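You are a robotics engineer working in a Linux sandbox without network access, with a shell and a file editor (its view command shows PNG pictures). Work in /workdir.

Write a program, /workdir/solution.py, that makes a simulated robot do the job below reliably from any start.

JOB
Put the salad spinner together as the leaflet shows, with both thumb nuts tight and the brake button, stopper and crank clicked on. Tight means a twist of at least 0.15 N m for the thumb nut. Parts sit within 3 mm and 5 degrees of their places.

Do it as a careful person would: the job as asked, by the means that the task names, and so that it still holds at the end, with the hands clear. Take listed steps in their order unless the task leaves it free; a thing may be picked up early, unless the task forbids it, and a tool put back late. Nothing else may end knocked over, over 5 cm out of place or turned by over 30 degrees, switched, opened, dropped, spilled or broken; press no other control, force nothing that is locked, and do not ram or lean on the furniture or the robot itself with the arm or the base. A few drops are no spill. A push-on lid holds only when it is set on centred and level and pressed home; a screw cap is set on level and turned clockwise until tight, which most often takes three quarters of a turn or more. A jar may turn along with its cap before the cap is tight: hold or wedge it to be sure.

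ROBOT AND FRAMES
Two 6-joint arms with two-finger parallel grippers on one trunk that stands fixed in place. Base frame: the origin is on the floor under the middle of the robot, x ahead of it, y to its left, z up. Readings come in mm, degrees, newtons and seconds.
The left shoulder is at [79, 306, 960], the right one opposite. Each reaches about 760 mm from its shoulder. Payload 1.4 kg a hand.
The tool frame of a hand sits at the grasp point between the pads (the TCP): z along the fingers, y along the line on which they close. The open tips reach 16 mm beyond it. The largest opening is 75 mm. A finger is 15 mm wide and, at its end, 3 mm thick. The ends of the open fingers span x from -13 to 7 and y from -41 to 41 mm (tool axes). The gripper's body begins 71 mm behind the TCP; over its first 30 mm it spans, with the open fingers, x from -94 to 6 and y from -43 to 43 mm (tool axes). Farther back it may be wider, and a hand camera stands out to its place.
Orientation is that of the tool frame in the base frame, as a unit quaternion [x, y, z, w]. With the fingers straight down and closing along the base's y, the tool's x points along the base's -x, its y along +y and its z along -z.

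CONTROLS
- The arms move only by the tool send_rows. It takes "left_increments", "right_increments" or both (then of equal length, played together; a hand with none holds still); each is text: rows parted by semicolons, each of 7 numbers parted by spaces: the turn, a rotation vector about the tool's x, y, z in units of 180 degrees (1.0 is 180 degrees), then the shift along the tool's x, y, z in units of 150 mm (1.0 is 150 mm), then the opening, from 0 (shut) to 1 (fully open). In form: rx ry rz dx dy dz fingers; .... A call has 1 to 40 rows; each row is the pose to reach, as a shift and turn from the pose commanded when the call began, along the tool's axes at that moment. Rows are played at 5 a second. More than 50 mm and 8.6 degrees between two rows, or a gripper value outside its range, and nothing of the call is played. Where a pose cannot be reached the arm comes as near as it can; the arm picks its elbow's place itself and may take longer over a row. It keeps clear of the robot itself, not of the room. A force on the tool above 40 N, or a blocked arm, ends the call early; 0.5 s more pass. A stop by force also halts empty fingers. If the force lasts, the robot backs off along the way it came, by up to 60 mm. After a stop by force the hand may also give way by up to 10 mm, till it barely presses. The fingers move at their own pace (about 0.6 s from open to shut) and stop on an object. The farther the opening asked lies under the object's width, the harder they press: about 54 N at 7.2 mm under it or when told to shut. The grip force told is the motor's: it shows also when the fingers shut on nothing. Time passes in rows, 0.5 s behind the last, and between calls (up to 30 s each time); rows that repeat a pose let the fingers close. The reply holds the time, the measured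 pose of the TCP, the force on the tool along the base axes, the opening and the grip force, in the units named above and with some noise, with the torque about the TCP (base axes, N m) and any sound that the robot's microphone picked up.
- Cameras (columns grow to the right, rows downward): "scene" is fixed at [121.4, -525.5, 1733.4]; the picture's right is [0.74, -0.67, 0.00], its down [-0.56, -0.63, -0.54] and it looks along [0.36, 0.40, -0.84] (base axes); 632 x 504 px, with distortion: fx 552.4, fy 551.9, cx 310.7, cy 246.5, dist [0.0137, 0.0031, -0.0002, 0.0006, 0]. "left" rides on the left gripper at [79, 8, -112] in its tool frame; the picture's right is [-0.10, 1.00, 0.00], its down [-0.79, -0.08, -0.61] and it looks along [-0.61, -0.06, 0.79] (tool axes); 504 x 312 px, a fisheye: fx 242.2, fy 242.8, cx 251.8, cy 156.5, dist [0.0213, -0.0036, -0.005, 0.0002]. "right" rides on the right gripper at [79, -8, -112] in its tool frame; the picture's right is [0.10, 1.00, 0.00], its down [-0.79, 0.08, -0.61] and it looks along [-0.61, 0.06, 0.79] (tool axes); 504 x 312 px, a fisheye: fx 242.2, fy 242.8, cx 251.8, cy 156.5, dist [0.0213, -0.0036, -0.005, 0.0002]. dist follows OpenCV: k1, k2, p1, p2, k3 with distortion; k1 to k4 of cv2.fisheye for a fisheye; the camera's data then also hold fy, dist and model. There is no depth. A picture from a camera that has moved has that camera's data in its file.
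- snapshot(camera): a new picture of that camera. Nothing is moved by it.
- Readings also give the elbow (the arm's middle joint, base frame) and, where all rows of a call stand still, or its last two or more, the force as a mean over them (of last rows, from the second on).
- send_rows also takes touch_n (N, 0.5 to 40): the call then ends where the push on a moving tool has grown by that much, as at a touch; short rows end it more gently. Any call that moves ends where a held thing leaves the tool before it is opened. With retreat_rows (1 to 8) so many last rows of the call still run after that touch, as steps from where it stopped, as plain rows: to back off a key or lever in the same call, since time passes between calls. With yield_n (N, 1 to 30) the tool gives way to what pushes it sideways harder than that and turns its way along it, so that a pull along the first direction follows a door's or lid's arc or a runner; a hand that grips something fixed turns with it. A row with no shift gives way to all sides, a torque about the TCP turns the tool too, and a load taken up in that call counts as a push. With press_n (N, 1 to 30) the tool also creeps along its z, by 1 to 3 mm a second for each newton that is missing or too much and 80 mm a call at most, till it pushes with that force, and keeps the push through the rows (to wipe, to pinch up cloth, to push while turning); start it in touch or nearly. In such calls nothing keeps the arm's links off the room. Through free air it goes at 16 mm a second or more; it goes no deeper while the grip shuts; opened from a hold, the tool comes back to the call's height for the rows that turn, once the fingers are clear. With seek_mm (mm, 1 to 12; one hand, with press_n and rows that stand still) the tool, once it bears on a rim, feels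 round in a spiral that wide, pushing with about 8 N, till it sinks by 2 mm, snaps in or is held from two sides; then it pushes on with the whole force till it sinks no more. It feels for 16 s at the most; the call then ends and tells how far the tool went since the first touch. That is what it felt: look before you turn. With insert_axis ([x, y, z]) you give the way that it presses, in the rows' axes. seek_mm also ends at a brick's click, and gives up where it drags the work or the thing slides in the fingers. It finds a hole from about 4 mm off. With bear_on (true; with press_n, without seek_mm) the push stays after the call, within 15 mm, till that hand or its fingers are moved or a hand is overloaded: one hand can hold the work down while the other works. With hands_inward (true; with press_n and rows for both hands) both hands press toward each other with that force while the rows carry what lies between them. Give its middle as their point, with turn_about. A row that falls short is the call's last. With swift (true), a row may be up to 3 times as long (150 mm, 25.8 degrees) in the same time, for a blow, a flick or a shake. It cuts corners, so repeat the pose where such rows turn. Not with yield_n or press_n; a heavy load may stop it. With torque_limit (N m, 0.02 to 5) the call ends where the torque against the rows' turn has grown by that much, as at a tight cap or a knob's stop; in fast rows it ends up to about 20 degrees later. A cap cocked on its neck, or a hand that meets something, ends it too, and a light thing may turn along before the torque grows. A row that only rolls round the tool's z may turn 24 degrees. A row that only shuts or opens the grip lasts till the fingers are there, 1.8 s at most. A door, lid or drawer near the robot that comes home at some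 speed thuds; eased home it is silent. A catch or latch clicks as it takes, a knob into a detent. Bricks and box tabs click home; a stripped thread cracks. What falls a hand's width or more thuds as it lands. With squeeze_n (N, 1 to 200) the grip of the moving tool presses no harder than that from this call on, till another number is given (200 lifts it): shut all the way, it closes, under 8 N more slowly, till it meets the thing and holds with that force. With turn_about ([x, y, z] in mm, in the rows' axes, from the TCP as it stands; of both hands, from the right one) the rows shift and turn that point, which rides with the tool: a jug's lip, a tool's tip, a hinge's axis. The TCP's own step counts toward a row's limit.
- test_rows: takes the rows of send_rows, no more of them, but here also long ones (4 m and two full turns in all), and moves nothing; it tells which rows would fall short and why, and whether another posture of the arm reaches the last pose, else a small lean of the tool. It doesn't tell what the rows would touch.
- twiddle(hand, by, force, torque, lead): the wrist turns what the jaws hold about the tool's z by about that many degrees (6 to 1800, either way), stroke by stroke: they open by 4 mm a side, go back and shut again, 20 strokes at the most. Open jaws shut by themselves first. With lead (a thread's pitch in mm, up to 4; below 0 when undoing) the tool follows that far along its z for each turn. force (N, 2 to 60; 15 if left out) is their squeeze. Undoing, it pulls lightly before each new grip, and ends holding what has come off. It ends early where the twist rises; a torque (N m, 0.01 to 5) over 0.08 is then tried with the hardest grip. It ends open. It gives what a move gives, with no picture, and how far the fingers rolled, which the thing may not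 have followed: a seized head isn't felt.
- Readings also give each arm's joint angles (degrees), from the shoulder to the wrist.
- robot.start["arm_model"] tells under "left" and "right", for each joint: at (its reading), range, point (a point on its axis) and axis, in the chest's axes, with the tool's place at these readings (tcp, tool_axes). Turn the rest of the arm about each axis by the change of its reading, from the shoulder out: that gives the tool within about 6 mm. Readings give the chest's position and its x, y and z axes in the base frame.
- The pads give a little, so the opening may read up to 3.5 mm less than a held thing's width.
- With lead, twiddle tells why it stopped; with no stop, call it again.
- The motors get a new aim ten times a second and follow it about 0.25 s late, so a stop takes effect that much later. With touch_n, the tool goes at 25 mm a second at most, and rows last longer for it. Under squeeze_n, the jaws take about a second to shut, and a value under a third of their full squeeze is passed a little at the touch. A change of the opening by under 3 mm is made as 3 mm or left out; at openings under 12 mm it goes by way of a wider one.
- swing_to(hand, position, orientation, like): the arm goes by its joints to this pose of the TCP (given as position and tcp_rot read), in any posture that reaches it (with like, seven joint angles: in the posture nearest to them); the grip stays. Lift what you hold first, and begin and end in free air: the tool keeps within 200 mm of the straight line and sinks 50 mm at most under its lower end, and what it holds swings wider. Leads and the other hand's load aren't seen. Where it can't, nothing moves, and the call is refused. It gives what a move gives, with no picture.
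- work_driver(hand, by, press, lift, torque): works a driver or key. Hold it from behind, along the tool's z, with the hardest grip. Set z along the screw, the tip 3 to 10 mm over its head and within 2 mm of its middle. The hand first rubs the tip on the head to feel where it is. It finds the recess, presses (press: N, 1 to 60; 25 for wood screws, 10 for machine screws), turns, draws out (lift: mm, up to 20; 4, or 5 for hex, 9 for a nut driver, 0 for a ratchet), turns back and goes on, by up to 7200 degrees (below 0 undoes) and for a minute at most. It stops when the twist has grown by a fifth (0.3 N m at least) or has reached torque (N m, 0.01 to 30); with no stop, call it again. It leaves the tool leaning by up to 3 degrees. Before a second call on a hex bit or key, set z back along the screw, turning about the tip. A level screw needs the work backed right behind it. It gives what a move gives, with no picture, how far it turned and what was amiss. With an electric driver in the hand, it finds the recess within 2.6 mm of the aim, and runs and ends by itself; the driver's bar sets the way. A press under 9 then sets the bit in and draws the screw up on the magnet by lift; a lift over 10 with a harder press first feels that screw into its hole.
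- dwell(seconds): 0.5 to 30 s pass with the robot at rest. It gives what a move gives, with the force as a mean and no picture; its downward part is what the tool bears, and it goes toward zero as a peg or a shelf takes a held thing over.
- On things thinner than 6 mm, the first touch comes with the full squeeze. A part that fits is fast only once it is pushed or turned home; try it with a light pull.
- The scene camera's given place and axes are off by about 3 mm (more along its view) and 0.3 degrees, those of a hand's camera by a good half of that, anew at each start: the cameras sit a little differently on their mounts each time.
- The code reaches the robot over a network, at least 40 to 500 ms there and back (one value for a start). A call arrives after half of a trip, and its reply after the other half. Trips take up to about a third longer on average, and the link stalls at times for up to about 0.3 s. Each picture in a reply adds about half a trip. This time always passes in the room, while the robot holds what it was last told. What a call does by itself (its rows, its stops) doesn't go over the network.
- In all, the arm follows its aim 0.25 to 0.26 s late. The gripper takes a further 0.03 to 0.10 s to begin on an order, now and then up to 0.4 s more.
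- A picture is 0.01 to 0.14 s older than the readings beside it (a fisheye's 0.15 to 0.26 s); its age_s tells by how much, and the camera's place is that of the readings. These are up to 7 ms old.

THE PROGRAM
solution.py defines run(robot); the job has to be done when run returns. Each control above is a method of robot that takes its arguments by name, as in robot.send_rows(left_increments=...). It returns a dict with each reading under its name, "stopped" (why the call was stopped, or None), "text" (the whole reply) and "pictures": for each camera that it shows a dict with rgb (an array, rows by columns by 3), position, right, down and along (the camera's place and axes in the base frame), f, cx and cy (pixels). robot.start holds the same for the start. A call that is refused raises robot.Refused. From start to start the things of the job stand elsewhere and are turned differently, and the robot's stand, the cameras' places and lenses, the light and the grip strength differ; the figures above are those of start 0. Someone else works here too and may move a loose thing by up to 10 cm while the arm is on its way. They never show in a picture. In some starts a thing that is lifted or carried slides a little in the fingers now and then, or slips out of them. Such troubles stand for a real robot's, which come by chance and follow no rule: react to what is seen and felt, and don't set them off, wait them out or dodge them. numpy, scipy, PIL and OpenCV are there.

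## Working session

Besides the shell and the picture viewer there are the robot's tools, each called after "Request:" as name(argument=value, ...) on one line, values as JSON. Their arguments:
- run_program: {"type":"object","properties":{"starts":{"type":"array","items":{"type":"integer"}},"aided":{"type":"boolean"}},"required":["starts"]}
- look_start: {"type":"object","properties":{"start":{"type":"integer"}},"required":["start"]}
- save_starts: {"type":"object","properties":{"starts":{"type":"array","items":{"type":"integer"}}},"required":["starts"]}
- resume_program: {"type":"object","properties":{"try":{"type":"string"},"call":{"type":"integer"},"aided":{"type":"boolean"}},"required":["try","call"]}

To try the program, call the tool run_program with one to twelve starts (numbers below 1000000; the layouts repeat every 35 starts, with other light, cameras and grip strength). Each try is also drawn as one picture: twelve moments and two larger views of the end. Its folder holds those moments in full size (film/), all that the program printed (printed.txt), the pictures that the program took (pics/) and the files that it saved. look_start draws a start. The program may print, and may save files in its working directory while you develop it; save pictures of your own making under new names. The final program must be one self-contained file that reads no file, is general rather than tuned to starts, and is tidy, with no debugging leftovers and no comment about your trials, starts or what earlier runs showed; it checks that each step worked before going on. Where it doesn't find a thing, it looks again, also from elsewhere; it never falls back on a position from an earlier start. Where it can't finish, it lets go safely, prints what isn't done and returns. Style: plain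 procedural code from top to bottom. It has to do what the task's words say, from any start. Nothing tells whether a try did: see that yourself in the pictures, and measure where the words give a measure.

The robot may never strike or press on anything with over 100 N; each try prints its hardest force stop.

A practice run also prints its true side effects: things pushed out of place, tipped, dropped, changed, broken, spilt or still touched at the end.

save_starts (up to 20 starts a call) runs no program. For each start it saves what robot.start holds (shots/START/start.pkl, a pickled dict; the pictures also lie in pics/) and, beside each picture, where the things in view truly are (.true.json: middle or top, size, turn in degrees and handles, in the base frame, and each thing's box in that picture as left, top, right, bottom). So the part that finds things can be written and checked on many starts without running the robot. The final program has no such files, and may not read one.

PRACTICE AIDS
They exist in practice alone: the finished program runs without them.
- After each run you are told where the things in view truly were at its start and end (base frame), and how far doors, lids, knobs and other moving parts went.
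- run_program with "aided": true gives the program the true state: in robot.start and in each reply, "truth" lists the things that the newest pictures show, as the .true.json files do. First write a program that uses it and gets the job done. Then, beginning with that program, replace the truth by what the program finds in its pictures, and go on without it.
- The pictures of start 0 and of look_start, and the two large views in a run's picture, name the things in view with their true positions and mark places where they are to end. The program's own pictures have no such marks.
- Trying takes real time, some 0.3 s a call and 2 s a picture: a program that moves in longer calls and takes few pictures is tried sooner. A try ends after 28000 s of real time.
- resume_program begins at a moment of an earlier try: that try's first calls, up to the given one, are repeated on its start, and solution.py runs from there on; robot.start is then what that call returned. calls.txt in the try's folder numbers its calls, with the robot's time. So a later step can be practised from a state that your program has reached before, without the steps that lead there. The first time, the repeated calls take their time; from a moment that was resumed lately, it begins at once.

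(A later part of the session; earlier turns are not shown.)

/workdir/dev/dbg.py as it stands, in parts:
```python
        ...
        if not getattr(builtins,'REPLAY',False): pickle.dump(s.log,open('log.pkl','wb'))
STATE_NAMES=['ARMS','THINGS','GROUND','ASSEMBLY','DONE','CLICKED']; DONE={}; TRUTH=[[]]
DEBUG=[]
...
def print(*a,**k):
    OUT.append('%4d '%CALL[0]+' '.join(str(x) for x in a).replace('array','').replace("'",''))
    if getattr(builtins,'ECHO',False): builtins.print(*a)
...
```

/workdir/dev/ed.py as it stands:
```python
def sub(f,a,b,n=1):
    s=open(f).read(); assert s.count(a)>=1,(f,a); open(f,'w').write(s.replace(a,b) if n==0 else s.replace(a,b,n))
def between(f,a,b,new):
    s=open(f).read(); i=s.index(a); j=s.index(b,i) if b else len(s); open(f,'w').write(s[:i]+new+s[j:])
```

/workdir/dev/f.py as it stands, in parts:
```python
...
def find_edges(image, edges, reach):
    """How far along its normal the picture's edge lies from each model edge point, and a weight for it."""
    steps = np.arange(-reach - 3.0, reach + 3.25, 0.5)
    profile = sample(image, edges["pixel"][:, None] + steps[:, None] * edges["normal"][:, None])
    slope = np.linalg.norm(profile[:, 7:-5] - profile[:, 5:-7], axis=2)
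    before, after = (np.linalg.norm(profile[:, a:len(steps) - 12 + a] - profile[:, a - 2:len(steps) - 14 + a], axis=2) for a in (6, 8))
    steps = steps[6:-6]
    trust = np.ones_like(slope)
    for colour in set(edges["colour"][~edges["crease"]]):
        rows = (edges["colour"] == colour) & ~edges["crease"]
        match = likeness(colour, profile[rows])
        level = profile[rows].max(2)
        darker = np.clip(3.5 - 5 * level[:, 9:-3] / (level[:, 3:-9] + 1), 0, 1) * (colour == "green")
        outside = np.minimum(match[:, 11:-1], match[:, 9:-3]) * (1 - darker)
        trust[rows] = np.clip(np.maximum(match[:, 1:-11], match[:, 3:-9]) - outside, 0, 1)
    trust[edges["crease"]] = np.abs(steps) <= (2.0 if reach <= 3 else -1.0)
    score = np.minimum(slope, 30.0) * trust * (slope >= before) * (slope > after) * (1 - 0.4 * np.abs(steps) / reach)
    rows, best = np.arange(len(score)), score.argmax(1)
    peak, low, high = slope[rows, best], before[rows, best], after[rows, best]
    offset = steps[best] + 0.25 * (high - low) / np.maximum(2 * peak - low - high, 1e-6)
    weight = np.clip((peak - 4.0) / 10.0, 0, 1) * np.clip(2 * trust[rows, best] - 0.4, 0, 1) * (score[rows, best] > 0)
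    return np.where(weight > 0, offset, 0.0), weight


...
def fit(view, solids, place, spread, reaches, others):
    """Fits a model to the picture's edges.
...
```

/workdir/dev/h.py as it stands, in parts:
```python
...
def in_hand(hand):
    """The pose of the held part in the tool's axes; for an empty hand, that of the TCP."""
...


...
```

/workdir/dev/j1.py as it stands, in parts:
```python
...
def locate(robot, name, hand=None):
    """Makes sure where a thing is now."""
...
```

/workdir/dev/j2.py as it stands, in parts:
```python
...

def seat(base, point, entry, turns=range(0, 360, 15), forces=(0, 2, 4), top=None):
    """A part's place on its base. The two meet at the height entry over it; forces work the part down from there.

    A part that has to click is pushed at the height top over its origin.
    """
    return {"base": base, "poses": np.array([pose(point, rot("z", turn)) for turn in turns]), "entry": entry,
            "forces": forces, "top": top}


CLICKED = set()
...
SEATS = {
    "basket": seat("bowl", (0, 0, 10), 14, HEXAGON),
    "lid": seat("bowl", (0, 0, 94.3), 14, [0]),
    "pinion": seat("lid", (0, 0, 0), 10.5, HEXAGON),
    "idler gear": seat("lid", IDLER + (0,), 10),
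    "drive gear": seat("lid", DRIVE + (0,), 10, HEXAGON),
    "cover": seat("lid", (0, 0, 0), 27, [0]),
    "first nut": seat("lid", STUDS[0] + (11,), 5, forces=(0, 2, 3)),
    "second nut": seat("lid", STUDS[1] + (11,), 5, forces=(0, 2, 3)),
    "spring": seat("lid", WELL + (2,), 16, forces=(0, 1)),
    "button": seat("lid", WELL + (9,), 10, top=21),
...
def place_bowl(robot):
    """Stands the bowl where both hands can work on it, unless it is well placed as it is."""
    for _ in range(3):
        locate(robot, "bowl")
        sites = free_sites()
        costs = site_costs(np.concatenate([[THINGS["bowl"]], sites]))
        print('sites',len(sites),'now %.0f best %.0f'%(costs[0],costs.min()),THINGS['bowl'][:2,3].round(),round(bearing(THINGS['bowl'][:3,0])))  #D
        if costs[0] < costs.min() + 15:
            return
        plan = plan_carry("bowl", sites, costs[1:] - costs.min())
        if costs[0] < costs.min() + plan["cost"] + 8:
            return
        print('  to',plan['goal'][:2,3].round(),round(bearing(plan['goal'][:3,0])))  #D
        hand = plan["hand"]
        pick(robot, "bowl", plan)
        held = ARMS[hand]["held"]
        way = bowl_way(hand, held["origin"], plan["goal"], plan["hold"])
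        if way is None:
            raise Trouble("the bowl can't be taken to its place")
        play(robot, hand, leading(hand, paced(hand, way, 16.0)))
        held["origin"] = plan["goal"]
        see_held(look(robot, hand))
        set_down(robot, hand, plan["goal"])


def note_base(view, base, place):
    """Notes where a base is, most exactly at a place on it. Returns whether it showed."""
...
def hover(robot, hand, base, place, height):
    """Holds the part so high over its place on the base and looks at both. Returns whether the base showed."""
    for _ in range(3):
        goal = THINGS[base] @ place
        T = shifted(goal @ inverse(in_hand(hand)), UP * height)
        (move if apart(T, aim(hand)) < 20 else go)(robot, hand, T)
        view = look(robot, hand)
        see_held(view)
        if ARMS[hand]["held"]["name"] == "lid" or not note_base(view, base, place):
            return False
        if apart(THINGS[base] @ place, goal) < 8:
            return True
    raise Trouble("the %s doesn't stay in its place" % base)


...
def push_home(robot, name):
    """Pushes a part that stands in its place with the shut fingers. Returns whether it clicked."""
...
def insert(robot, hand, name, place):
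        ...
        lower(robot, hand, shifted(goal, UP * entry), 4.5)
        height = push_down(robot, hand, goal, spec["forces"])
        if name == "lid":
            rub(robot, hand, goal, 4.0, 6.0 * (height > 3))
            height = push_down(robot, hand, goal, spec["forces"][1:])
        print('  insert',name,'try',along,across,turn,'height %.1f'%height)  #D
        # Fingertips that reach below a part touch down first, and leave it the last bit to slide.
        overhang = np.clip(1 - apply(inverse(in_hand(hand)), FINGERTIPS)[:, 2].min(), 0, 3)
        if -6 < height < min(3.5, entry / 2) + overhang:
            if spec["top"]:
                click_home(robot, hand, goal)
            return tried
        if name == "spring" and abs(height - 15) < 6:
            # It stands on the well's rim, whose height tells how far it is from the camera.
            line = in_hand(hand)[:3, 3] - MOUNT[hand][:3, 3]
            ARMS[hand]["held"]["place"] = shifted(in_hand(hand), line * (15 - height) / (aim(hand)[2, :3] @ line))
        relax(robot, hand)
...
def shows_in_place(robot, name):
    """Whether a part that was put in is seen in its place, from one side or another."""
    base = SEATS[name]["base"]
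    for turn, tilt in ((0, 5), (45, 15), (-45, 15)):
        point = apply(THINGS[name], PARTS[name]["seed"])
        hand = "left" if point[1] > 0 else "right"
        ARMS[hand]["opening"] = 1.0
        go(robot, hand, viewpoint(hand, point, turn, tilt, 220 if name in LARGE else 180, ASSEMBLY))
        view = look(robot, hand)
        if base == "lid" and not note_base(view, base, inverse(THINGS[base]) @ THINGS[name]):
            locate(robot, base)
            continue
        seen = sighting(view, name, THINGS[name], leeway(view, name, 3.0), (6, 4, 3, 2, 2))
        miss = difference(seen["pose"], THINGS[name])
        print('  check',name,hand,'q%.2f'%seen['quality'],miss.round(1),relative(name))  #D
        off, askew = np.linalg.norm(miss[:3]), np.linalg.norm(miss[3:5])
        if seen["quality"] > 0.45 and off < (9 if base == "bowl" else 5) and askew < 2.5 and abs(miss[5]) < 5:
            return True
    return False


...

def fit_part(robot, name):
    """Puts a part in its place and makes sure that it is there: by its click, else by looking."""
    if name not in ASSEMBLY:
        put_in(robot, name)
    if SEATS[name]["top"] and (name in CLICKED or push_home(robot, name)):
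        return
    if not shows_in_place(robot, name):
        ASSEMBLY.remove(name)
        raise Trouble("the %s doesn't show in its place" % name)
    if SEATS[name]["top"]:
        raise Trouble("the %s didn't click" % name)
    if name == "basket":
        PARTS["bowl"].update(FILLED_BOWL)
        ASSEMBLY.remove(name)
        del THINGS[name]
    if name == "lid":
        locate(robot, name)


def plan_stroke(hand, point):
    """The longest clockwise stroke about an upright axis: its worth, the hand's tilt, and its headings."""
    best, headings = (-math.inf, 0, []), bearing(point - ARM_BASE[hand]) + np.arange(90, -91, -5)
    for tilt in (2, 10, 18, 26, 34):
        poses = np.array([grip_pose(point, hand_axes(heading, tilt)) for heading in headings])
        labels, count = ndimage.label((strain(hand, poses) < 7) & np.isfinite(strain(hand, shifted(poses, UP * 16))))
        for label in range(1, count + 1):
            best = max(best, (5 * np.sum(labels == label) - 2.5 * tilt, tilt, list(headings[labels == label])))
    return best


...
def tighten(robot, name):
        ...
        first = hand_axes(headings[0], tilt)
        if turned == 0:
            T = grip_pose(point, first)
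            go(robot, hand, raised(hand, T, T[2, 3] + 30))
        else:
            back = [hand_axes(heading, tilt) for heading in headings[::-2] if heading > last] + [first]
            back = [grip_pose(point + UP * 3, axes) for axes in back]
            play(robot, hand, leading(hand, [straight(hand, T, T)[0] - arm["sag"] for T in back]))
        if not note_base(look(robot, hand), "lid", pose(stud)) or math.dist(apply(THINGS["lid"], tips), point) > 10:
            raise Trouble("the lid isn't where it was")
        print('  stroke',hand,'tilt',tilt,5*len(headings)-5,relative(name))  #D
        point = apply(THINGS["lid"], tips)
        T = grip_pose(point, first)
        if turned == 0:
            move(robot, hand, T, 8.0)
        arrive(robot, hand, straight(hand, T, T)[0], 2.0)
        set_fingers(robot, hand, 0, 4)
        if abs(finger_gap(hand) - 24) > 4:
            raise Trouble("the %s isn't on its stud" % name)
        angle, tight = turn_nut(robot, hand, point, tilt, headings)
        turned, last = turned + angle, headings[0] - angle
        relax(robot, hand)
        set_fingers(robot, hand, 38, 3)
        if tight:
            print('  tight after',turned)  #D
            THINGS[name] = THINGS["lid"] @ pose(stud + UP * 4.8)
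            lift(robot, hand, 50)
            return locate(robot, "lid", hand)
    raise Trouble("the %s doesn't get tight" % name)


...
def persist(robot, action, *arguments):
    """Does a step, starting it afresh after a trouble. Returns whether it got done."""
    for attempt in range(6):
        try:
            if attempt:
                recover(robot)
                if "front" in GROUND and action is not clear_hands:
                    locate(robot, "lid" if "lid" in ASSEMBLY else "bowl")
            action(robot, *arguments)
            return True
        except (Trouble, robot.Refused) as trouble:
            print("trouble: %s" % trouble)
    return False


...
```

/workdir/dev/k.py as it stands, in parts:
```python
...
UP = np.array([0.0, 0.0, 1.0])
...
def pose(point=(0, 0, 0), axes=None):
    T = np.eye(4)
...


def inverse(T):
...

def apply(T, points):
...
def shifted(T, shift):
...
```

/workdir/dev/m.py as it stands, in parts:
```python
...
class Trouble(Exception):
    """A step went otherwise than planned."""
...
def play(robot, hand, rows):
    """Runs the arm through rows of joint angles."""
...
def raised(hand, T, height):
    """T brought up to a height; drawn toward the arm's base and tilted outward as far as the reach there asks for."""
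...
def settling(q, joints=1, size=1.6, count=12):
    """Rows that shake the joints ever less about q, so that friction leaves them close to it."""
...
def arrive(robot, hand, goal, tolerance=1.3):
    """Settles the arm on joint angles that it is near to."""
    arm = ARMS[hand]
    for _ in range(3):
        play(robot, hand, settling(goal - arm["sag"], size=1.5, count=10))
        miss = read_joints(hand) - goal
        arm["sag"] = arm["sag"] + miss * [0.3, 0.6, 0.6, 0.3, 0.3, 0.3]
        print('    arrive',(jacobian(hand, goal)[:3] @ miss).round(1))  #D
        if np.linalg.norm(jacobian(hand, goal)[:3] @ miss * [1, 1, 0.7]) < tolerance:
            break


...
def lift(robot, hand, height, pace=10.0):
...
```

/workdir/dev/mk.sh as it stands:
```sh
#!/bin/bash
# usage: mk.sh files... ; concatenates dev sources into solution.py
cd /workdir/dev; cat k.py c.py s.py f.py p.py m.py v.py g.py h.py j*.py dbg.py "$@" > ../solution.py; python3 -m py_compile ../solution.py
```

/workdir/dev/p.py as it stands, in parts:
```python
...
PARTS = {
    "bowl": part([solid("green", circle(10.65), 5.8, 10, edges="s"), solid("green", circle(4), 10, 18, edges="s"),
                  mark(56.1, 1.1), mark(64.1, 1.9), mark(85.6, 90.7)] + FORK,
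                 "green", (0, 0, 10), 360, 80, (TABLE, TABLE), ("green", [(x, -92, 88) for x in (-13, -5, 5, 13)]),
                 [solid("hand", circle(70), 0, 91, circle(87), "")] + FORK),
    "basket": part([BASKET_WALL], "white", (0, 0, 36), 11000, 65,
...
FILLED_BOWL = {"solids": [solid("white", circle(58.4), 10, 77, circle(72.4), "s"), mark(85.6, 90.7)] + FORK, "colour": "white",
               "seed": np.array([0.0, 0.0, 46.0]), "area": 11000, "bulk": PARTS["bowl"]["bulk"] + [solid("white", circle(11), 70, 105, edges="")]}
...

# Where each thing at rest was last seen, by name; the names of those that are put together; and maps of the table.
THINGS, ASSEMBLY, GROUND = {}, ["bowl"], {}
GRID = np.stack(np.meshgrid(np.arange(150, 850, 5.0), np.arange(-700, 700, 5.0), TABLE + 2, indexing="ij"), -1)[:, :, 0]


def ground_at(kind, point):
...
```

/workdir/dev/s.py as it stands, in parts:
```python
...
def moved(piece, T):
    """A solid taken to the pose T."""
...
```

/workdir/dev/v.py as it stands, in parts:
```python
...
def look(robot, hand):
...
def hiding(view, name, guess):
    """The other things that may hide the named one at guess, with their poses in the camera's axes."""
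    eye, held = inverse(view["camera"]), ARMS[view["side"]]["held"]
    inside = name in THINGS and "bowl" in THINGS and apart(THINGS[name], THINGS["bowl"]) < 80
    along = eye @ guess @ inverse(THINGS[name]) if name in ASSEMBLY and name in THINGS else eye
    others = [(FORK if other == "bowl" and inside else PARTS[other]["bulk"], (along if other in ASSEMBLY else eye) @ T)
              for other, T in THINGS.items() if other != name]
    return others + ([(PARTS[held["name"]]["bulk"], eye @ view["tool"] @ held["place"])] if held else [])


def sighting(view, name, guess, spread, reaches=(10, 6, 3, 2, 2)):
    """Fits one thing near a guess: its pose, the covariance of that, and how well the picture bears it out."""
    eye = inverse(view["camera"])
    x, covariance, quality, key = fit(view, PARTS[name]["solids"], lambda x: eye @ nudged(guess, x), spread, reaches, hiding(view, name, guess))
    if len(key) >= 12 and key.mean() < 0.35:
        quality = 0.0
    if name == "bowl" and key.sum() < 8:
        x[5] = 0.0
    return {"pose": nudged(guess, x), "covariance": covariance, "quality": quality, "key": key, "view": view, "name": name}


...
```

```bash
cd /workdir/dev; python3 - <<'E'
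from ed import *
sub('f.py',"np.maximum(match[:, 1:-11], match[:, 3:-9])","np.max([match[:, :-12], match[:, 1:-11], match[:, 3:-9]], 0)")
sub('p.py','''# Where each thing at rest was last seen, by name; the names of those that are put together; and maps of the table.
THINGS, ASSEMBLY, GROUND = {}, ["bowl"], {}
''','''# Where each thing at rest was last seen, by name; the names of those that are put together; and maps of the table.
THINGS, ASSEMBLY, GROUND = {}, ["bowl"], {}
# The solids of the parts that are fast on the lid, in its axes: they help to see how it lies.
JOINED = {}
''')
sub('v.py','''for other, T in THINGS.items() if other != name]
    return others''','''for other, T in THINGS.items() if other != name and not (name == "lid" and other in JOINED)]
    return others''')
sub('v.py','''    x, covariance, quality, key = fit(view, PARTS[name]["solids"], lambda''','''    solids = sum(JOINED.values() if name == "lid" else [], PARTS[name]["solids"])
    x, covariance, quality, key = fit(view, solids, lambda''')
sub('dbg.py',"'CLICKED']","'CLICKED','JOINED']")
sub('j2.py','''def fit_part(robot''','''def join_lid(*names):
    for name in names:
        JOINED[name] = [moved(piece, inverse(THINGS["lid"]) @ THINGS[name]) for piece in PARTS[name]["solids"]]


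def fit_part(robot''')
between('j2.py','''    if SEATS[name]["top"] and (name in CLICKED or''','def plan_stroke','''    if SEATS[name]["top"] and (name in CLICKED or push_home(robot, name)):
        join_lid(name)
    elif not shows_in_place(robot, name):
        ASSEMBLY.remove(name)
        raise Trouble("the %s doesn't show in its place" % name)
    elif SEATS[name]["top"]:
        raise Trouble("the %s didn't click" % name)
    elif name == "basket":
        PARTS["bowl"].update(FILLED_BOWL)
        ASSEMBLY.remove(name)
        del THINGS[name]
    elif name == "lid":
        locate(robot, name)
    elif name == "cover":
        join_lid("drive gear", "cover")


''')
sub('j2.py','''            lift(robot, hand, 50)
''','''            join_lid(name)
            lift(robot, hand, 50)
''')
sub('j2.py','''        if not note_base(look(robot, hand), "lid", pose(stud)) or math.dist(apply(THINGS["lid"], tips), point) > 10:
''','''        note_base(look(robot, hand), "lid", pose(stud))
        if math.dist(apply(THINGS["lid"], tips), point) > 10:
''')
sub('j2.py','if seen["quality"] > 0.45 and off','if seen["quality"] > 0.38 and off')
sub('j2.py','''        T = shifted(goal @ inverse(in_hand(hand)), UP * height)
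        (move''','''        T = raised(hand, shifted(goal @ inverse(in_hand(hand)), UP * height), 0)
        (move''')
sub('j2.py','''forces=(0, 2, 4), top=None):
    """A part's place on its base. The two meet at the height entry over it; forces work the part down from there.

    A part that has to click is pushed at the height top over its origin.
''','''forces=(0, 2, 4), top=None, slack=3.5):
    """A part's place on its base. The two meet at the height entry over it; forces work the part down from there.

    Within slack of its place it counts as in. A part that has to click is pushed at the height top over its origin.
''')
sub('j2.py','"forces": forces, "top": top}','"forces": forces, "top": top, "slack": slack}')
sub('j2.py','5, forces=(0, 2, 3))','5, forces=(0, 2, 3), slack=2.5)',0)
sub('j2.py','16, forces=(0, 1))','16, forces=(0, 1), slack=8.0)')
sub('j2.py','min(3.5, entry / 2) + overhang','spec["slack"] + overhang')
sub('j2.py','for attempt in range(6):','for attempt in range(8):')
sub('m.py','''    for _ in range(3):
        play(robot, hand, settling(goal''','''    for attempt in range(6):
        play(robot, hand, settling(goal''')
sub('m.py','''[1, 1, 0.7]) < tolerance:''','''[1, 1, 0.7]) < tolerance * max(1, attempt):''')
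E
cat > t66.py <<'E'
import sys,pickle,glob,numpy as np
# things that jumped while no hand was near
for d in sorted(sum((glob.glob('/workdir/runs/'+a+'*') for a in sys.argv[1:]),[])):
    try: L=pickle.load(open(d+'/log.pkl','rb'))
    except Exception: continue
    last={}; near={}; out=[]
    for i,c in enumerate(L):
        r=c['reply']
        for n,(j,p) in last.items():
            for h in ('left','right'):
                if h+'_position' in r: near[n]=min(near[n],np.linalg.norm(np.array(r[h+'_position'])-p))
        if r.get('pictures'):
            for t in r.get('truth',[]):
                if 'centre' not in t: continue
                n=t['name']; p=np.array(t['centre'])
                if n=='thumb nut':
                    n=min((k for k in last if k.startswith('nut')),key=lambda k:np.linalg.norm(last[k][1]-p),default=None)
                    if n is None or (i==0 and 'nutB' not in last): n='nutA' if 'nutA' not in last else 'nutB'
                if n in last and np.linalg.norm(p-last[n][1])>12 and near[n]>55 and abs(p[2]-last[n][1][2])<8 and p[2]<800 and last[n][1][2]<800: out.append('%s %d..%d by %s near %.0f'%(n,last[n][0],i,(p-last[n][1])[:2],near[n]))
                last[n]=(i,p); near[n]=1e9
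    print(d.split('/')[-1],out[:4])
E
python3 t66.py 038 039 040
```

```text
038_start35 []
038_start41 []
038_start43 []
038_start48 []
038_start53 []
038_start54 []
038_start57 []
038_start64 []
039_start76 ['spinner bowl 773..788 by [-13. -32.] near 96', 'spinner basket 773..788 by [-13. -36.] near 92', 'spinner bowl 866..868 by [-27. -12.] near 160', 'spinner basket 866..868 by [-26.  -9.] near 156']
039_start89 []
039_start99 []
040_start42 []
040_start45 []
040_start49 []
040_start54 []
040_start62 ['nutB 321..334 by [-78. -94.] near 73']
040_start63 []
040_start64 []
040_start69 ['spinner bowl 12..14 by [ 72. -37.] near 120']
040_start71 []
040_start72 []
040_start74 []
040_start76 ['spinner bowl 731..742 by [ -3. -13.] near 96', 'spinner basket 731..742 by [ -3. -13.] near 92']
```

```bash
cd /workdir/dev; ./mk.sh r1.py; python3 - <<'E'
from sol import *
import sol
THINGS.update(lid=pose([400,0,834]),cover=pose([400,0,834])); THINGS['drive gear']=pose([454,0,834]); join_lid('drive gear','cover'); print(len(sum(JOINED.values(),PARTS['lid']['solids'])),len(PARTS['lid']['solids']))
E
python3 t62.py 039_start89 | tail -8
```

```text
18 11
2 {'ok': 2}
3 {'ok': 1}
4 {'ok': 1}
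5 {'ok': 1}
6 {'ok': 1}
```

Request:
run_program(starts=[108,110,117,120,121,122,125,126,128,129,130,131], aided=true)

```text
start 108: the program ran to its end; ended at 2044 s after 881 calls; force stops 0; side effects: none; picture: runs/041_start108/film.png
truly, at the start (base frame, mm): spinner bowl middle [426.0, -79.0, 790.0], turned -74.0 degrees; spinner basket middle [496.0, 295.0, 792.0], turned -90.0 degrees; spinner lid middle [491.0, -312.0, 758.0], turned -86.0 degrees; yellow pinion middle [370.0, 330.0, 755.0], turned -90.0 degrees; blue idler gear middle [370.0, 260.0, 755.0], turned -90.0 degrees; white drive gear middle [370.0, 175.0, 766.0], turned -90.0 degrees; gear cover middle [496.0, 153.0, 753.0], turned -90.0 degrees; brake spring middle [301.0, -245.0, 753.0], turned 167.0 degrees; thumb nut middle [485.0, -459.0, 758.0], turned -86.0 degrees; thumb nut middle [427.0, -463.0, 758.0], turned -86.0 degrees; crank wheel middle [558.0, -454.0, 761.0], turned -86.0 degrees; brake button middle [367.0, -371.0, 754.0], turned -86.0 degrees; rinse stopper middle [370.0, -428.0, 754.0], turned -86.0 degrees; second spinner tray middle [466.0, -360.0, 747.0], turned -86.0 degrees; first spinner tray middle [450.0, 235.0, 748.0], turned -90.0 degrees
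truly, at the end (base frame, mm): spinner bowl middle [354.0, -4.0, 790.0], turned -30.0 degrees; spinner basket middle [356.0, 1.0, 798.0], turned -150.0 degrees; spinner lid middle [353.0, -4.0, 838.0], turned -30.0 degrees; white drive gear middle [403.0, -26.0, 850.0], turned -89.0 degrees; gear cover middle [379.0, -11.0, 843.0], turned -30.0 degrees; brake spring middle [309.0, 27.0, 847.0], turned -148.0 degrees; thumb nut middle [323.0, -33.0, 853.0], turned -47.0 degrees; thumb nut middle [369.0, 47.0, 853.0], turned -53.0 degrees; crank wheel middle [403.0, -26.0, 873.0], turned -31.0 degrees; brake button middle [309.0, 28.0, 854.0], turned -55.0 degrees; rinse stopper middle [359.0, -66.0, 845.0], turned -26.0 degrees; second spinner tray middle [466.0, -360.0, 747.0], turned -86.0 degrees; first spinner tray middle [450.0, 235.0, 748.0], turned -90.0 degrees; green napkin middle [621.0, 507.0, 757.0], its own corners [[702.0, 569.0, 741.0], [646.0, 468.0, 741.0], [628.0, 361.0, 741.0], [510.0, 589.0, 741.0]], 40% lying open
 881 all done; troubles: []

start 110: the program ran to its end; ended at 2327 s after 907 calls; force stops 0; side effects: none; picture: runs/041_start110/film.png
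truly, at the start (base frame, mm): spinner bowl middle [487.0, -5.0, 790.0], turned -89.0 degrees; spinner basket middle [484.0, 326.0, 792.0], turned -86.0 degrees; spinner lid middle [500.0, -301.0, 758.0], turned -91.0 degrees; yellow pinion middle [356.0, 352.0, 755.0], turned -86.0 degrees; blue idler gear middle [361.0, 283.0, 755.0], turned -86.0 degrees; white drive gear middle [367.0, 198.0, 766.0], turned -86.0 degrees; gear cover middle [494.0, 185.0, 753.0], turned -86.0 degrees; brake spring middle [445.0, -120.0, 753.0], turned 105.0 degrees; thumb nut middle [482.0, -447.0, 758.0], turned -91.0 degrees; thumb nut middle [424.0, -446.0, 758.0], turned -91.0 degrees; crank wheel middle [555.0, -448.0, 761.0], turned -91.0 degrees; brake button middle [371.0, -350.0, 754.0], turned -91.0 degrees; rinse stopper middle [370.0, -407.0, 754.0], turned -91.0 degrees; first spinner tray middle [443.0, 263.0, 748.0], turned -86.0 degrees; second spinner tray middle [471.0, -347.0, 747.0], turned -91.0 degrees
truly, at the end (base frame, mm): spinner bowl middle [365.0, 17.0, 790.0], turned -15.0 degrees; spinner basket middle [366.0, 22.0, 798.0], turned -135.0 degrees; spinner lid middle [365.0, 15.0, 838.0], turned -15.0 degrees; gear cover middle [392.0, 15.0, 843.0], turned -15.0 degrees; brake spring middle [315.0, 35.0, 847.0], turned 133.0 degrees; thumb nut middle [367.0, 69.0, 853.0], turned -42.0 degrees; thumb nut middle [343.0, -20.0, 853.0], turned -59.0 degrees; crank wheel middle [419.0, 8.0, 873.0], turned -15.0 degrees; brake button middle [314.0, 36.0, 854.0], turned -46.0 degrees; rinse stopper middle [386.0, -42.0, 845.0], turned -32.0 degrees; second spinner tray middle [471.0, -347.0, 747.0], turned -91.0 degrees; first spinner tray middle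 [443.0, 263.0, 748.0], turned -86.0 degrees
 907 all done; troubles: []

start 117: the program ran to its end; ended at 2399 s after 923 calls; force stops 0; side effects: none; picture: runs/041_start117/film.png
truly, at the start (base frame, mm): spinner bowl middle [517.0, 16.0, 790.0], turned -153.0 degrees; spinner basket middle [520.0, 383.0, 792.0], turned -88.0 degrees; spinner lid middle [539.0, -249.0, 758.0], turned -87.0 degrees; yellow pinion middle [393.0, 414.0, 755.0], turned -88.0 degrees; blue idler gear middle [395.0, 344.0, 755.0], turned -88.0 degrees; white drive gear middle [397.0, 259.0, 766.0], turned -88.0 degrees; gear cover middle [524.0, 241.0, 753.0], turned -88.0 degrees; brake spring middle [355.0, -98.0, 753.0], turned -105.0 degrees; thumb nut middle [532.0, -396.0, 758.0], turned -87.0 degrees; thumb nut middle [474.0, -400.0, 758.0], turned -87.0 degrees; crank wheel middle [605.0, -392.0, 761.0], turned -87.0 degrees; brake button middle [415.0, -308.0, 754.0], turned -87.0 degrees; rinse stopper middle [418.0, -365.0, 754.0], turned -87.0 degrees; first spinner tray middle [476.0, 322.0, 748.0], turned -88.0 degrees; second spinner tray middle [514.0, -297.0, 747.0], turned -87.0 degrees
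truly, at the end (base frame, mm): spinner bowl middle [398.0, 22.0, 790.0], turned -61.0 degrees; spinner basket middle [403.0, 25.0, 798.0], turned -180.0 degrees; spinner lid middle [397.0, 22.0, 838.0], turned -61.0 degrees; white drive gear middle [428.0, -23.0, 850.0], turned -121.0 degrees; gear cover middle [415.0, 1.0, 843.0], turned -61.0 degrees; brake spring middle [376.0, 72.0, 847.0], turned -122.0 degrees; thumb nut middle [356.0, 13.0, 853.0], turned -67.0 degrees; thumb nut middle [437.0, 57.0, 853.0], turned -78.0 degrees; crank wheel middle [428.0, -23.0, 873.0], turned -58.0 degrees; brake button middle [376.0, 72.0, 854.0], turned -58.0 degrees; rinse stopper middle [371.0, -34.0, 845.0], turned -44.0 degrees; first spinner tray middle [476.0, 321.0, 748.0], turned -88.0 degrees; second spinner tray middle [514.0, -297.0, 747.0], turned -87.0 degrees
 923 all done; troubles: []

start 120: the program ran to its end; ended at 1179 s after 539 calls; force stops 0; side effects: none; picture: runs/041_start120/film.png
truly, at the start (base frame, mm): spinner bowl middle [471.0, -9.0, 790.0], turned 90.0 degrees; spinner basket middle [516.0, 328.0, 792.0], turned -89.0 degrees; spinner lid middle [518.0, -276.0, 758.0], turned -91.0 degrees; yellow pinion middle [390.0, 360.0, 755.0], turned -89.0 degrees; blue idler gear middle [391.0, 290.0, 755.0], turned -89.0 degrees; white drive gear middle [393.0, 205.0, 766.0], turned -89.0 degrees; gear cover middle [520.0, 186.0, 753.0], turned -89.0 degrees; brake spring middle [471.0, -146.0, 753.0], turned 140.0 degrees; thumb nut middle [500.0, -422.0, 758.0], turned -91.0 degrees; thumb nut middle [442.0, -421.0, 758.0], turned -91.0 degrees; crank wheel middle [573.0, -423.0, 761.0], turned -91.0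 degrees; brake button middle [390.0, -325.0, 754.0], turned -91.0 degrees; rinse stopper middle [389.0, -382.0, 754.0], turned -91.0 degrees; second spinner tray middle [490.0, -322.0, 747.0], turned -91.0 degrees; first spinner tray middle [472.0, 267.0, 748.0], turned -89.0 degrees
truly, at the end (base frame, mm): spinner bowl middle [394.0, -1.0, 790.0], turned 45.0 degrees; spinner basket middle [389.0, 4.0, 798.0], turned -135.0 degrees; spinner lid middle [394.0, -1.0, 838.0], turned 45.0 degrees; yellow pinion middle [389.0, 4.0, 839.0], turned -135.0 degrees; blue idler gear middle [404.0, 20.0, 839.0], turned -42.0 degrees; white drive gear middle [427.0, 42.0, 850.0], turned -133.0 degrees; gear cover middle [509.0, 195.0, 753.0], turned 110.0 degrees; brake spring middle [471.0, -146.0, 753.0], turned 140.0 degrees; thumb nut middle [500.0, -422.0, 758.0], turned -91.0 degrees; thumb nut middle [442.0, -421.0, 758.0], turned -91.0 degrees; crank wheel middle [573.0, -423.0, 761.0], turned -91.0 degrees; brake button middle [390.0, -325.0, 754.0], turned -91.0 degrees; rinse stopper middle [389.0, -382.0, 754.0], turned -91.0 degrees; second spinner tray middle [490.0, -322.0, 747.0], turned -91.0 degrees; first spinner tray middle [472.0, 267.0, 748.0], turned -89.0 degrees
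 539 FAILED Trouble(fit the cover)

start 121: the program ran to its end; ended at 2173 s after 908 calls; force stops 0; side effects: none; picture: runs/041_start121/film.png
truly, at the start (base frame, mm): spinner bowl middle [411.0, -63.0, 790.0], turned -87.0 degrees; spinner basket middle [538.0, 282.0, 792.0], turned -93.0 degrees; spinner lid middle [525.0, -320.0, 758.0], turned -90.0 degrees; yellow pinion middle [414.0, 324.0, 755.0], turned -93.0 degrees; blue idler gear middle [410.0, 254.0, 755.0], turned -93.0 degrees; white drive gear middle [405.0, 169.0, 766.0], turned -93.0 degrees; gear cover middle [530.0, 140.0, 753.0], turned -93.0 degrees; brake spring middle [586.0, -153.0, 753.0], turned 162.0 degrees; thumb nut middle [511.0, -466.0, 758.0], turned -90.0 degrees; thumb nut middle [453.0, -467.0, 758.0], turned -90.0 degrees; crank wheel middle [584.0, -466.0, 761.0], turned -90.0 degrees; brake button middle [398.0, -372.0, 754.0], turned -90.0 degrees; rinse stopper middle [398.0, -429.0, 754.0], turned -90.0 degrees; first spinner tray middle [489.0, 225.0, 748.0], turned -93.0 degrees; second spinner tray middle [498.0, -366.0, 747.0], turned -90.0 degrees; green napkin middle [671.0, 508.0, 757.0], its own corners [[752.0, 569.0, 741.0], [696.0, 468.0, 741.0], [678.0, 362.0, 741.0], [559.0, 589.0, 741.0]], 40% lying open
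truly, at the end (base frame, mm): spinner bowl middle [398.0, -14.0, 790.0], turned -1.0 degrees; spinner basket middle [398.0, -8.0, 798.0], turned -122.0 degrees; spinner lid middle [397.0, -14.0, 838.0], turned -1.0 degrees; white drive gear middle [451.0, -9.0, 850.0], turned -121.0 degrees; gear cover middle [424.0, -8.0, 843.0], turned -1.0 degrees; brake spring middle [343.0, -8.0, 847.0], turned -171.0 degrees; thumb nut middle [385.0, -54.0, 853.0], turned -55.0 degrees; thumb nut middle [386.0, 38.0, 853.0], turned -38.0 degrees; crank wheel middle [451.0, -9.0, 873.0], turned -59.0 degrees; brake button middle [344.0, -7.0, 854.0], turned -29.0 degrees; rinse stopper middle [433.0, -65.0, 845.0], turned -60.0 degrees; second spinner tray middle [498.0, -366.0, 747.0], turned -90.0 degrees; first spinner tray middle [489.0, 225.0, 748.0], turned -93.0 degrees
 908 all done; troubles: []

start 122: the program ran to its end; ended at 2240 s after 870 calls; force stops 0; side effects: none; picture: runs/041_start122/film.png
truly, at the start (base frame, mm): spinner bowl middle [371.0, -36.0, 790.0], turned -17.0 degrees; spinner basket middle [446.0, 345.0, 792.0], turned -90.0 degrees; spinner lid middle [464.0, -277.0, 758.0], turned -88.0 degrees; yellow pinion middle [320.0, 380.0, 755.0], turned -90.0 degrees; blue idler gear middle [320.0, 310.0, 755.0], turned -90.0 degrees; white drive gear middle [320.0, 225.0, 766.0], turned -90.0 degrees; gear cover middle [446.0, 203.0, 753.0], turned -90.0 degrees; brake spring middle [278.0, -183.0, 753.0], turned -123.0 degrees; thumb nut middle [453.0, -423.0, 758.0], turned -88.0 degrees; thumb nut middle [395.0, -425.0, 758.0], turned -88.0 degrees; crank wheel middle [525.0, -421.0, 761.0], turned -88.0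 degrees; brake button middle [338.0, -332.0, 754.0], turned -88.0 degrees; rinse stopper middle [339.0, -389.0, 754.0], turned -88.0 degrees; second spinner tray middle [437.0, -324.0, 747.0], turned -88.0 degrees; first spinner tray middle [400.0, 285.0, 748.0], turned -90.0 degrees; salad spinner leaflet middle [716.0, -18.0, 873.0], turned -99.0 degrees
truly, at the end (base frame, mm): spinner bowl middle [369.0, -38.0, 790.0], turned -20.0 degrees; spinner basket middle [371.0, -32.0, 798.0], turned -141.0 degrees; spinner lid middle [368.0, -38.0, 838.0], turned -21.0 degrees; white drive gear middle [421.0, -51.0, 850.0], turned -141.0 degrees; gear cover middle [396.0, -42.0, 843.0], turned -20.0 degrees; brake spring middle [321.0, -13.0, 847.0], turned -67.0 degrees; thumb nut middle [376.0, 15.0, 853.0], turned -62.0 degrees; thumb nut middle [343.0, -71.0, 853.0], turned -56.0 degrees; crank wheel middle [421.0, -51.0, 873.0], turned -22.0 degrees; brake button middle [320.0, -14.0, 854.0], turned -64.0 degrees; rinse stopper middle [385.0, -98.0, 845.0], turned -19.0 degrees; first spinner tray middle [400.0, 285.0, 748.0], turned -90.0 degrees; second spinner tray middle [437.0, -324.0, 747.0], turned -88.0 degrees; green napkin middle [571.0, 557.0, 757.0], its own corners [[652.0, 619.0, 741.0], [596.0, 518.0, 741.0], [578.0, 411.0, 741.0], [460.0, 639.0, 741.0]], 40% lying open
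 870 all done; troubles: []

start 125: the program ran to its end; ended at 2056 s after 890 calls; force stops 0; side effects: none; picture: runs/041_start125/film.png
truly, at the start (base frame, mm): spinner bowl middle [447.0, -109.0, 790.0], turned 18.0 degrees; spinner basket middle [463.0, 256.0, 792.0], turned -90.0 degrees; spinner lid middle [498.0, -388.0, 758.0], turned -95.0 degrees; yellow pinion middle [337.0, 290.0, 755.0], turned -90.0 degrees; blue idler gear middle [338.0, 220.0, 755.0], turned -90.0 degrees; white drive gear middle [338.0, 135.0, 766.0], turned -90.0 degrees; gear cover middle [464.0, 114.0, 753.0], turned -90.0 degrees; brake spring middle [299.0, -326.0, 753.0], turned 24.0 degrees; thumb nut middle [470.0, -532.0, 758.0], turned -95.0 degrees; thumb nut middle [412.0, -527.0, 758.0], turned -95.0 degrees; crank wheel middle [542.0, -538.0, 761.0], turned -95.0 degrees; brake button middle [366.0, -428.0, 754.0], turned -95.0 degrees; rinse stopper middle [361.0, -484.0, 754.0], turned -95.0 degrees; first spinner tray middle [418.0, 196.0, 748.0], turned -90.0 degrees; second spinner tray middle [466.0, -431.0, 747.0], turned -95.0 degrees
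truly, at the end (base frame, mm): spinner bowl middle [357.0, -47.0, 790.0], turned 38.0 degrees; spinner basket middle [353.0, -42.0, 798.0], turned -142.0 degrees; spinner lid middle [357.0, -48.0, 838.0], turned 38.0 degrees; yellow pinion middle [353.0, -43.0, 839.0], turned -142.0 degrees; gear cover middle [375.0, -26.0, 843.0], turned 38.0 degrees; thumb nut middle [372.0, -87.0, 853.0], turned -52.0 degrees; thumb nut middle [316.0, -14.0, 853.0], turned -49.0 degrees; crank wheel middle [396.0, -10.0, 873.0], turned -26.0 degrees; brake button middle [311.0, -76.0, 854.0], turned -28.0 degrees; rinse stopper middle [416.0, -65.0, 845.0], turned -27.0 degrees; second spinner tray middle [466.0, -431.0, 747.0], turned -95.0 degrees; first spinner tray middle [418.0, 196.0, 748.0], turned -90.0 degrees; green napkin middle [621.0, 457.0, 757.0], its own corners [[702.0, 519.0, 741.0], [646.0, 418.0, 741.0], [628.0, 311.0, 741.0], [510.0, 539.0, 741.0]], 40% lying open
 890 all done; troubles: []

start 126: the program ran to its end; ended at 2125 s after 873 calls; force stops 0; side effects: none; picture: runs/041_start126/film.png
truly, at the start (base frame, mm): spinner bowl middle [456.0, -85.0, 790.0], turned 165.0 degrees; spinner basket middle [496.0, 245.0, 792.0], turned -90.0 degrees; spinner lid middle [494.0, -366.0, 758.0], turned -88.0 degrees; yellow pinion middle [370.0, 280.0, 755.0], turned -90.0 degrees; blue idler gear middle [370.0, 210.0, 755.0], turned -90.0 degrees; white drive gear middle [370.0, 125.0, 766.0], turned -90.0 degrees; gear cover middle [496.0, 103.0, 753.0], turned -90.0 degrees; brake spring middle [461.0, -223.0, 753.0], turned -150.0 degrees; thumb nut middle [483.0, -512.0, 758.0], turned -88.0 degrees; thumb nut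 middle [425.0, -514.0, 758.0], turned -88.0 degrees; crank wheel middle [556.0, -510.0, 761.0], turned -88.0 degrees; brake button middle [368.0, -421.0, 754.0], turned -88.0 degrees; rinse stopper middle [370.0, -478.0, 754.0], turned -88.0 degrees; first spinner tray middle [450.0, 185.0, 748.0], turned -90.0 degrees; second spinner tray middle [467.0, -413.0, 747.0], turned -88.0 degrees
truly, at the end (base frame, mm): spinner bowl middle [366.0, -49.0, 790.0], turned 166.0 degrees; spinner basket middle [364.0, -55.0, 798.0], turned -133.0 degrees; spinner lid middle [365.0, -48.0, 838.0], turned 166.0 degrees; blue idler gear middle [342.0, -49.0, 839.0], turned -91.0 degrees; white drive gear middle [311.0, -41.0, 850.0], turned -125.0 degrees; gear cover middle [336.0, -48.0, 843.0], turned 166.0 degrees; brake spring middle [416.0, -68.0, 847.0], turned -136.0 degrees; thumb nut middle [387.0, -13.0, 853.0], turned -53.0 degrees; thumb nut middle [364.0, -102.0, 853.0], turned -48.0 degrees; crank wheel middle [311.0, -41.0, 873.0], turned -19.0 degrees; brake button middle [416.0, -68.0, 854.0], turned -46.0 degrees; rinse stopper middle [343.0, 9.0, 845.0], turned -13.0 degrees; second spinner tray middle [467.0, -413.0, 747.0], turned -88.0 degrees; first spinner tray middle [450.0, 186.0, 748.0], turned -90.0 degrees; green napkin middle [621.0, 457.0, 757.0], its own corners [[702.0, 519.0, 741.0], [646.0, 418.0, 741.0], [628.0, 311.0, 741.0], [510.0, 539.0, 741.0]], 40% lying open
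 873 all done; troubles: []

start 128: the program ran to its end; ended at 1933 s after 868 calls; force stops 0; side effects: none; picture: runs/041_start128/film.png
truly, at the start (base frame, mm): spinner bowl middle [471.0, -5.0, 790.0], turned -84.0 degrees; spinner basket middle [516.0, 314.0, 792.0], turned -89.0 degrees; spinner lid middle [511.0, -268.0, 758.0], turned -98.0 degrees; yellow pinion middle [389.0, 347.0, 755.0], turned -89.0 degrees; blue idler gear middle [391.0, 277.0, 755.0], turned -89.0 degrees; white drive gear middle [392.0, 192.0, 766.0], turned -89.0 degrees; gear cover middle [519.0, 172.0, 753.0], turned -89.0 degrees; brake spring middle [515.0, -124.0, 753.0], turned 5.0 degrees; thumb nut middle [475.0, -411.0, 758.0], turned -98.0 degrees; thumb nut middle [418.0, -403.0, 758.0], turned -98.0 degrees; crank wheel middle [547.0, -421.0, 761.0], turned -98.0 degrees; brake button middle [377.0, -301.0, 754.0], turned -98.0 degrees; rinse stopper middle [369.0, -357.0, 754.0], turned -98.0 degrees; first spinner tray middle [471.0, 253.0, 748.0], turned -89.0 degrees; second spinner tray middle [477.0, -310.0, 747.0], turned -98.0 degrees
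truly, at the end (base frame, mm): spinner bowl middle [389.0, 0.0, 790.0], turned 158.0 degrees; spinner basket middle [387.0, -5.0, 798.0], turned -141.0 degrees; spinner lid middle [389.0, 1.0, 838.0], turned 158.0 degrees; white drive gear middle [336.0, 16.0, 850.0], turned -141.0 degrees; gear cover middle [362.0, 6.0, 843.0], turned 158.0 degrees; brake spring middle [437.0, -24.0, 847.0], turned 27.0 degrees; thumb nut middle [380.0, -52.0, 853.0], turned -82.0 degrees; thumb nut middle [415.0, 34.0, 853.0], turned -78.0 degrees; crank wheel middle [336.0, 16.0, 873.0], turned -24.0 degrees; brake button middle [436.0, -25.0, 854.0], turned -77.0 degrees; rinse stopper middle [374.0, 61.0, 845.0], turned -45.0 degrees; second spinner tray middle [477.0, -310.0, 747.0], turned -98.0 degrees; first spinner tray middle [471.0, 254.0, 748.0], turned -89.0 degrees
 868 all done; troubles: []

start 129: the program ran to its end; ended at 2311 s after 857 calls; force stops 0; side effects: none; picture: runs/041_start129/film.png
truly, at the start (base frame, mm): spinner bowl middle [406.0, -7.0, 790.0], turned -7.0 degrees; spinner basket middle [475.0, 345.0, 792.0], turned -86.0 degrees; spinner lid middle [521.0, -274.0, 758.0], turned -103.0 degrees; yellow pinion middle [347.0, 372.0, 755.0], turned -86.0 degrees; blue idler gear middle [351.0, 302.0, 755.0], turned -86.0 degrees; white drive gear middle [357.0, 217.0, 766.0], turned -86.0 degrees; gear cover middle [484.0, 203.0, 753.0], turned -86.0 degrees; brake spring middle [303.0, -177.0, 753.0], turned -122.0 degrees; thumb nut middle [474.0, -414.0, 758.0], turned -103.0 degrees; thumb nut middle [417.0, -401.0, 758.0], turned -103.0 degrees; crank wheel middle [545.0, -429.0, 761.0], turned -103.0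 degrees; brake button middle [385.0, -296.0, 754.0], turned -103.0 degrees; rinse stopper middle [373.0, -352.0, 754.0], turned -103.0 degrees; second spinner tray middle [484.0, -313.0, 747.0], turned -103.0 degrees; first spinner tray middle [433.0, 282.0, 748.0], turned -86.0 degrees
truly, at the end (base frame, mm): spinner bowl middle [406.0, -6.0, 790.0], turned -11.0 degrees; spinner basket middle [407.0, -1.0, 798.0], turned -130.0 degrees; spinner lid middle [406.0, -7.0, 838.0], turned -11.0 degrees; gear cover middle [434.0, -5.0, 843.0], turned -11.0 degrees; brake spring middle [355.0, 9.0, 847.0], turned -104.0 degrees; thumb nut middle [405.0, 46.0, 853.0], turned -62.0 degrees; thumb nut middle [387.0, -44.0, 853.0], turned -89.0 degrees; crank wheel middle [461.0, -11.0, 873.0], turned -71.0 degrees; brake button middle [355.0, 9.0, 854.0], turned -69.0 degrees; rinse stopper middle [432.0, -63.0, 845.0], turned -38.0 degrees; first spinner tray middle [433.0, 283.0, 748.0], turned -87.0 degrees; second spinner tray middle [484.0, -313.0, 747.0], turned -103.0 degrees
 857 all done; troubles: []

start 130: the program ran to its end; ended at 2186 s after 932 calls; force stops 0; side effects: none; picture: runs/041_start130/film.png
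truly, at the start (base frame, mm): spinner bowl middle [536.0, -18.0, 790.0], turned -97.0 degrees; spinner basket middle [560.0, 363.0, 792.0], turned -88.0 degrees; spinner lid middle [611.0, -267.0, 758.0], turned -97.0 degrees; yellow pinion middle [433.0, 395.0, 755.0], turned -88.0 degrees; blue idler gear middle [435.0, 325.0, 755.0], turned -88.0 degrees; white drive gear middle [437.0, 240.0, 766.0], turned -88.0 degrees; gear cover middle [564.0, 221.0, 753.0], turned -88.0 degrees; brake spring middle [454.0, -189.0, 753.0], turned -68.0 degrees; thumb nut middle [578.0, -410.0, 758.0], turned -97.0 degrees; thumb nut middle [521.0, -403.0, 758.0], turned -97.0 degrees; crank wheel middle [651.0, -419.0, 761.0], turned -97.0 degrees; brake button middle [478.0, -303.0, 754.0], turned -97.0 degrees; rinse stopper middle [472.0, -359.0, 754.0], turned -97.0 degrees; first spinner tray middle [516.0, 302.0, 748.0], turned -88.0 degrees; second spinner tray middle [578.0, -309.0, 747.0], turned -97.0 degrees
truly, at the end (base frame, mm): spinner bowl middle [440.0, 28.0, 790.0], turned -5.0 degrees; spinner basket middle [441.0, 34.0, 798.0], turned -125.0 degrees; spinner lid middle [441.0, 27.0, 838.0], turned -5.0 degrees; gear cover middle [468.0, 31.0, 843.0], turned -5.0 degrees; brake spring middle [388.0, 38.0, 847.0], turned -27.0 degrees; thumb nut middle [433.0, 80.0, 853.0], turned -70.0 degrees; thumb nut middle [426.0, -12.0, 853.0], turned -90.0 degrees; crank wheel middle [496.0, 29.0, 873.0], turned -57.0 degrees; brake button middle [387.0, 38.0, 854.0], turned -58.0 degrees; rinse stopper middle [473.0, -25.0, 845.0], turned -72.0 degrees; first spinner tray middle [515.0, 302.0, 748.0], turned -89.0 degrees; second spinner tray middle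 [578.0, -309.0, 747.0], turned -97.0 degrees
 932 all done; troubles: []

start 131: the program ran to its end; ended at 3028 s after 1141 calls; force stops 0; side effects: none; picture: runs/041_start131/film.png
truly, at the start (base frame, mm): spinner bowl middle [430.0, -146.0, 790.0], turned -87.0 degrees; spinner basket middle [411.0, 236.0, 792.0], turned -88.0 degrees; spinner lid middle [438.0, -375.0, 758.0], turned -84.0 degrees; yellow pinion middle [284.0, 267.0, 755.0], turned -88.0 degrees; blue idler gear middle [286.0, 197.0, 755.0], turned -88.0 degrees; white drive gear middle [290.0, 112.0, 766.0], turned -88.0 degrees; gear cover middle [416.0, 94.0, 753.0], turned -88.0 degrees; brake spring middle [254.0, -222.0, 753.0], turned 33.0 degrees; thumb nut middle [439.0, -522.0, 758.0], turned -84.0 degrees; thumb nut middle [381.0, -529.0, 758.0], turned -84.0 degrees; crank wheel middle [511.0, -514.0, 761.0], turned -84.0 degrees; brake button middle [317.0, -440.0, 754.0], turned -84.0 degrees; rinse stopper middle [323.0, -497.0, 754.0], turned -84.0 degrees; second spinner tray middle [416.0, -424.0, 747.0], turned -84.0 degrees; first spinner tray middle [367.0, 175.0, 748.0], turned -88.0 degrees
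truly, at the end (base frame, mm): spinner bowl middle [309.0, -80.0, 790.0], turned -73.0 degrees; spinner basket middle [314.0, -78.0, 798.0], turned -134.0 degrees; spinner lid middle [309.0, -80.0, 838.0], turned -73.0 degrees; yellow pinion middle [314.0, -78.0, 839.0], turned -133.0 degrees; gear cover middle [322.0, -105.0, 843.0], turned -73.0 degrees; brake spring middle [299.0, -26.0, 847.0], turned 133.0 degrees; thumb nut middle [267.0, -80.0, 853.0], turned -57.0 degrees; thumb nut middle [355.0, -53.0, 853.0], turned -42.0 degrees; crank wheel middle [331.0, -130.0, 873.0], turned -10.0 degrees; brake button middle [299.0, -27.0, 854.0], turned 6.0 degrees; rinse stopper middle [271.0, -129.0, 845.0], turned -7.0 degrees; second spinner tray middle [415.0, -424.0, 747.0], turned -84.0 degrees; first spinner tray middle [368.0, 175.0, 748.0], turned -88.0 degrees; green napkin middle [571.0, 457.0, 757.0], its own corners [[652.0, 519.0, 741.0], [596.0, 418.0, 741.0], [578.0, 311.0, 741.0], [460.0, 539.0, 741.0]], 40% lying open
1141 all done; troubles: [1011 trouble: the button wont go into its place]
```

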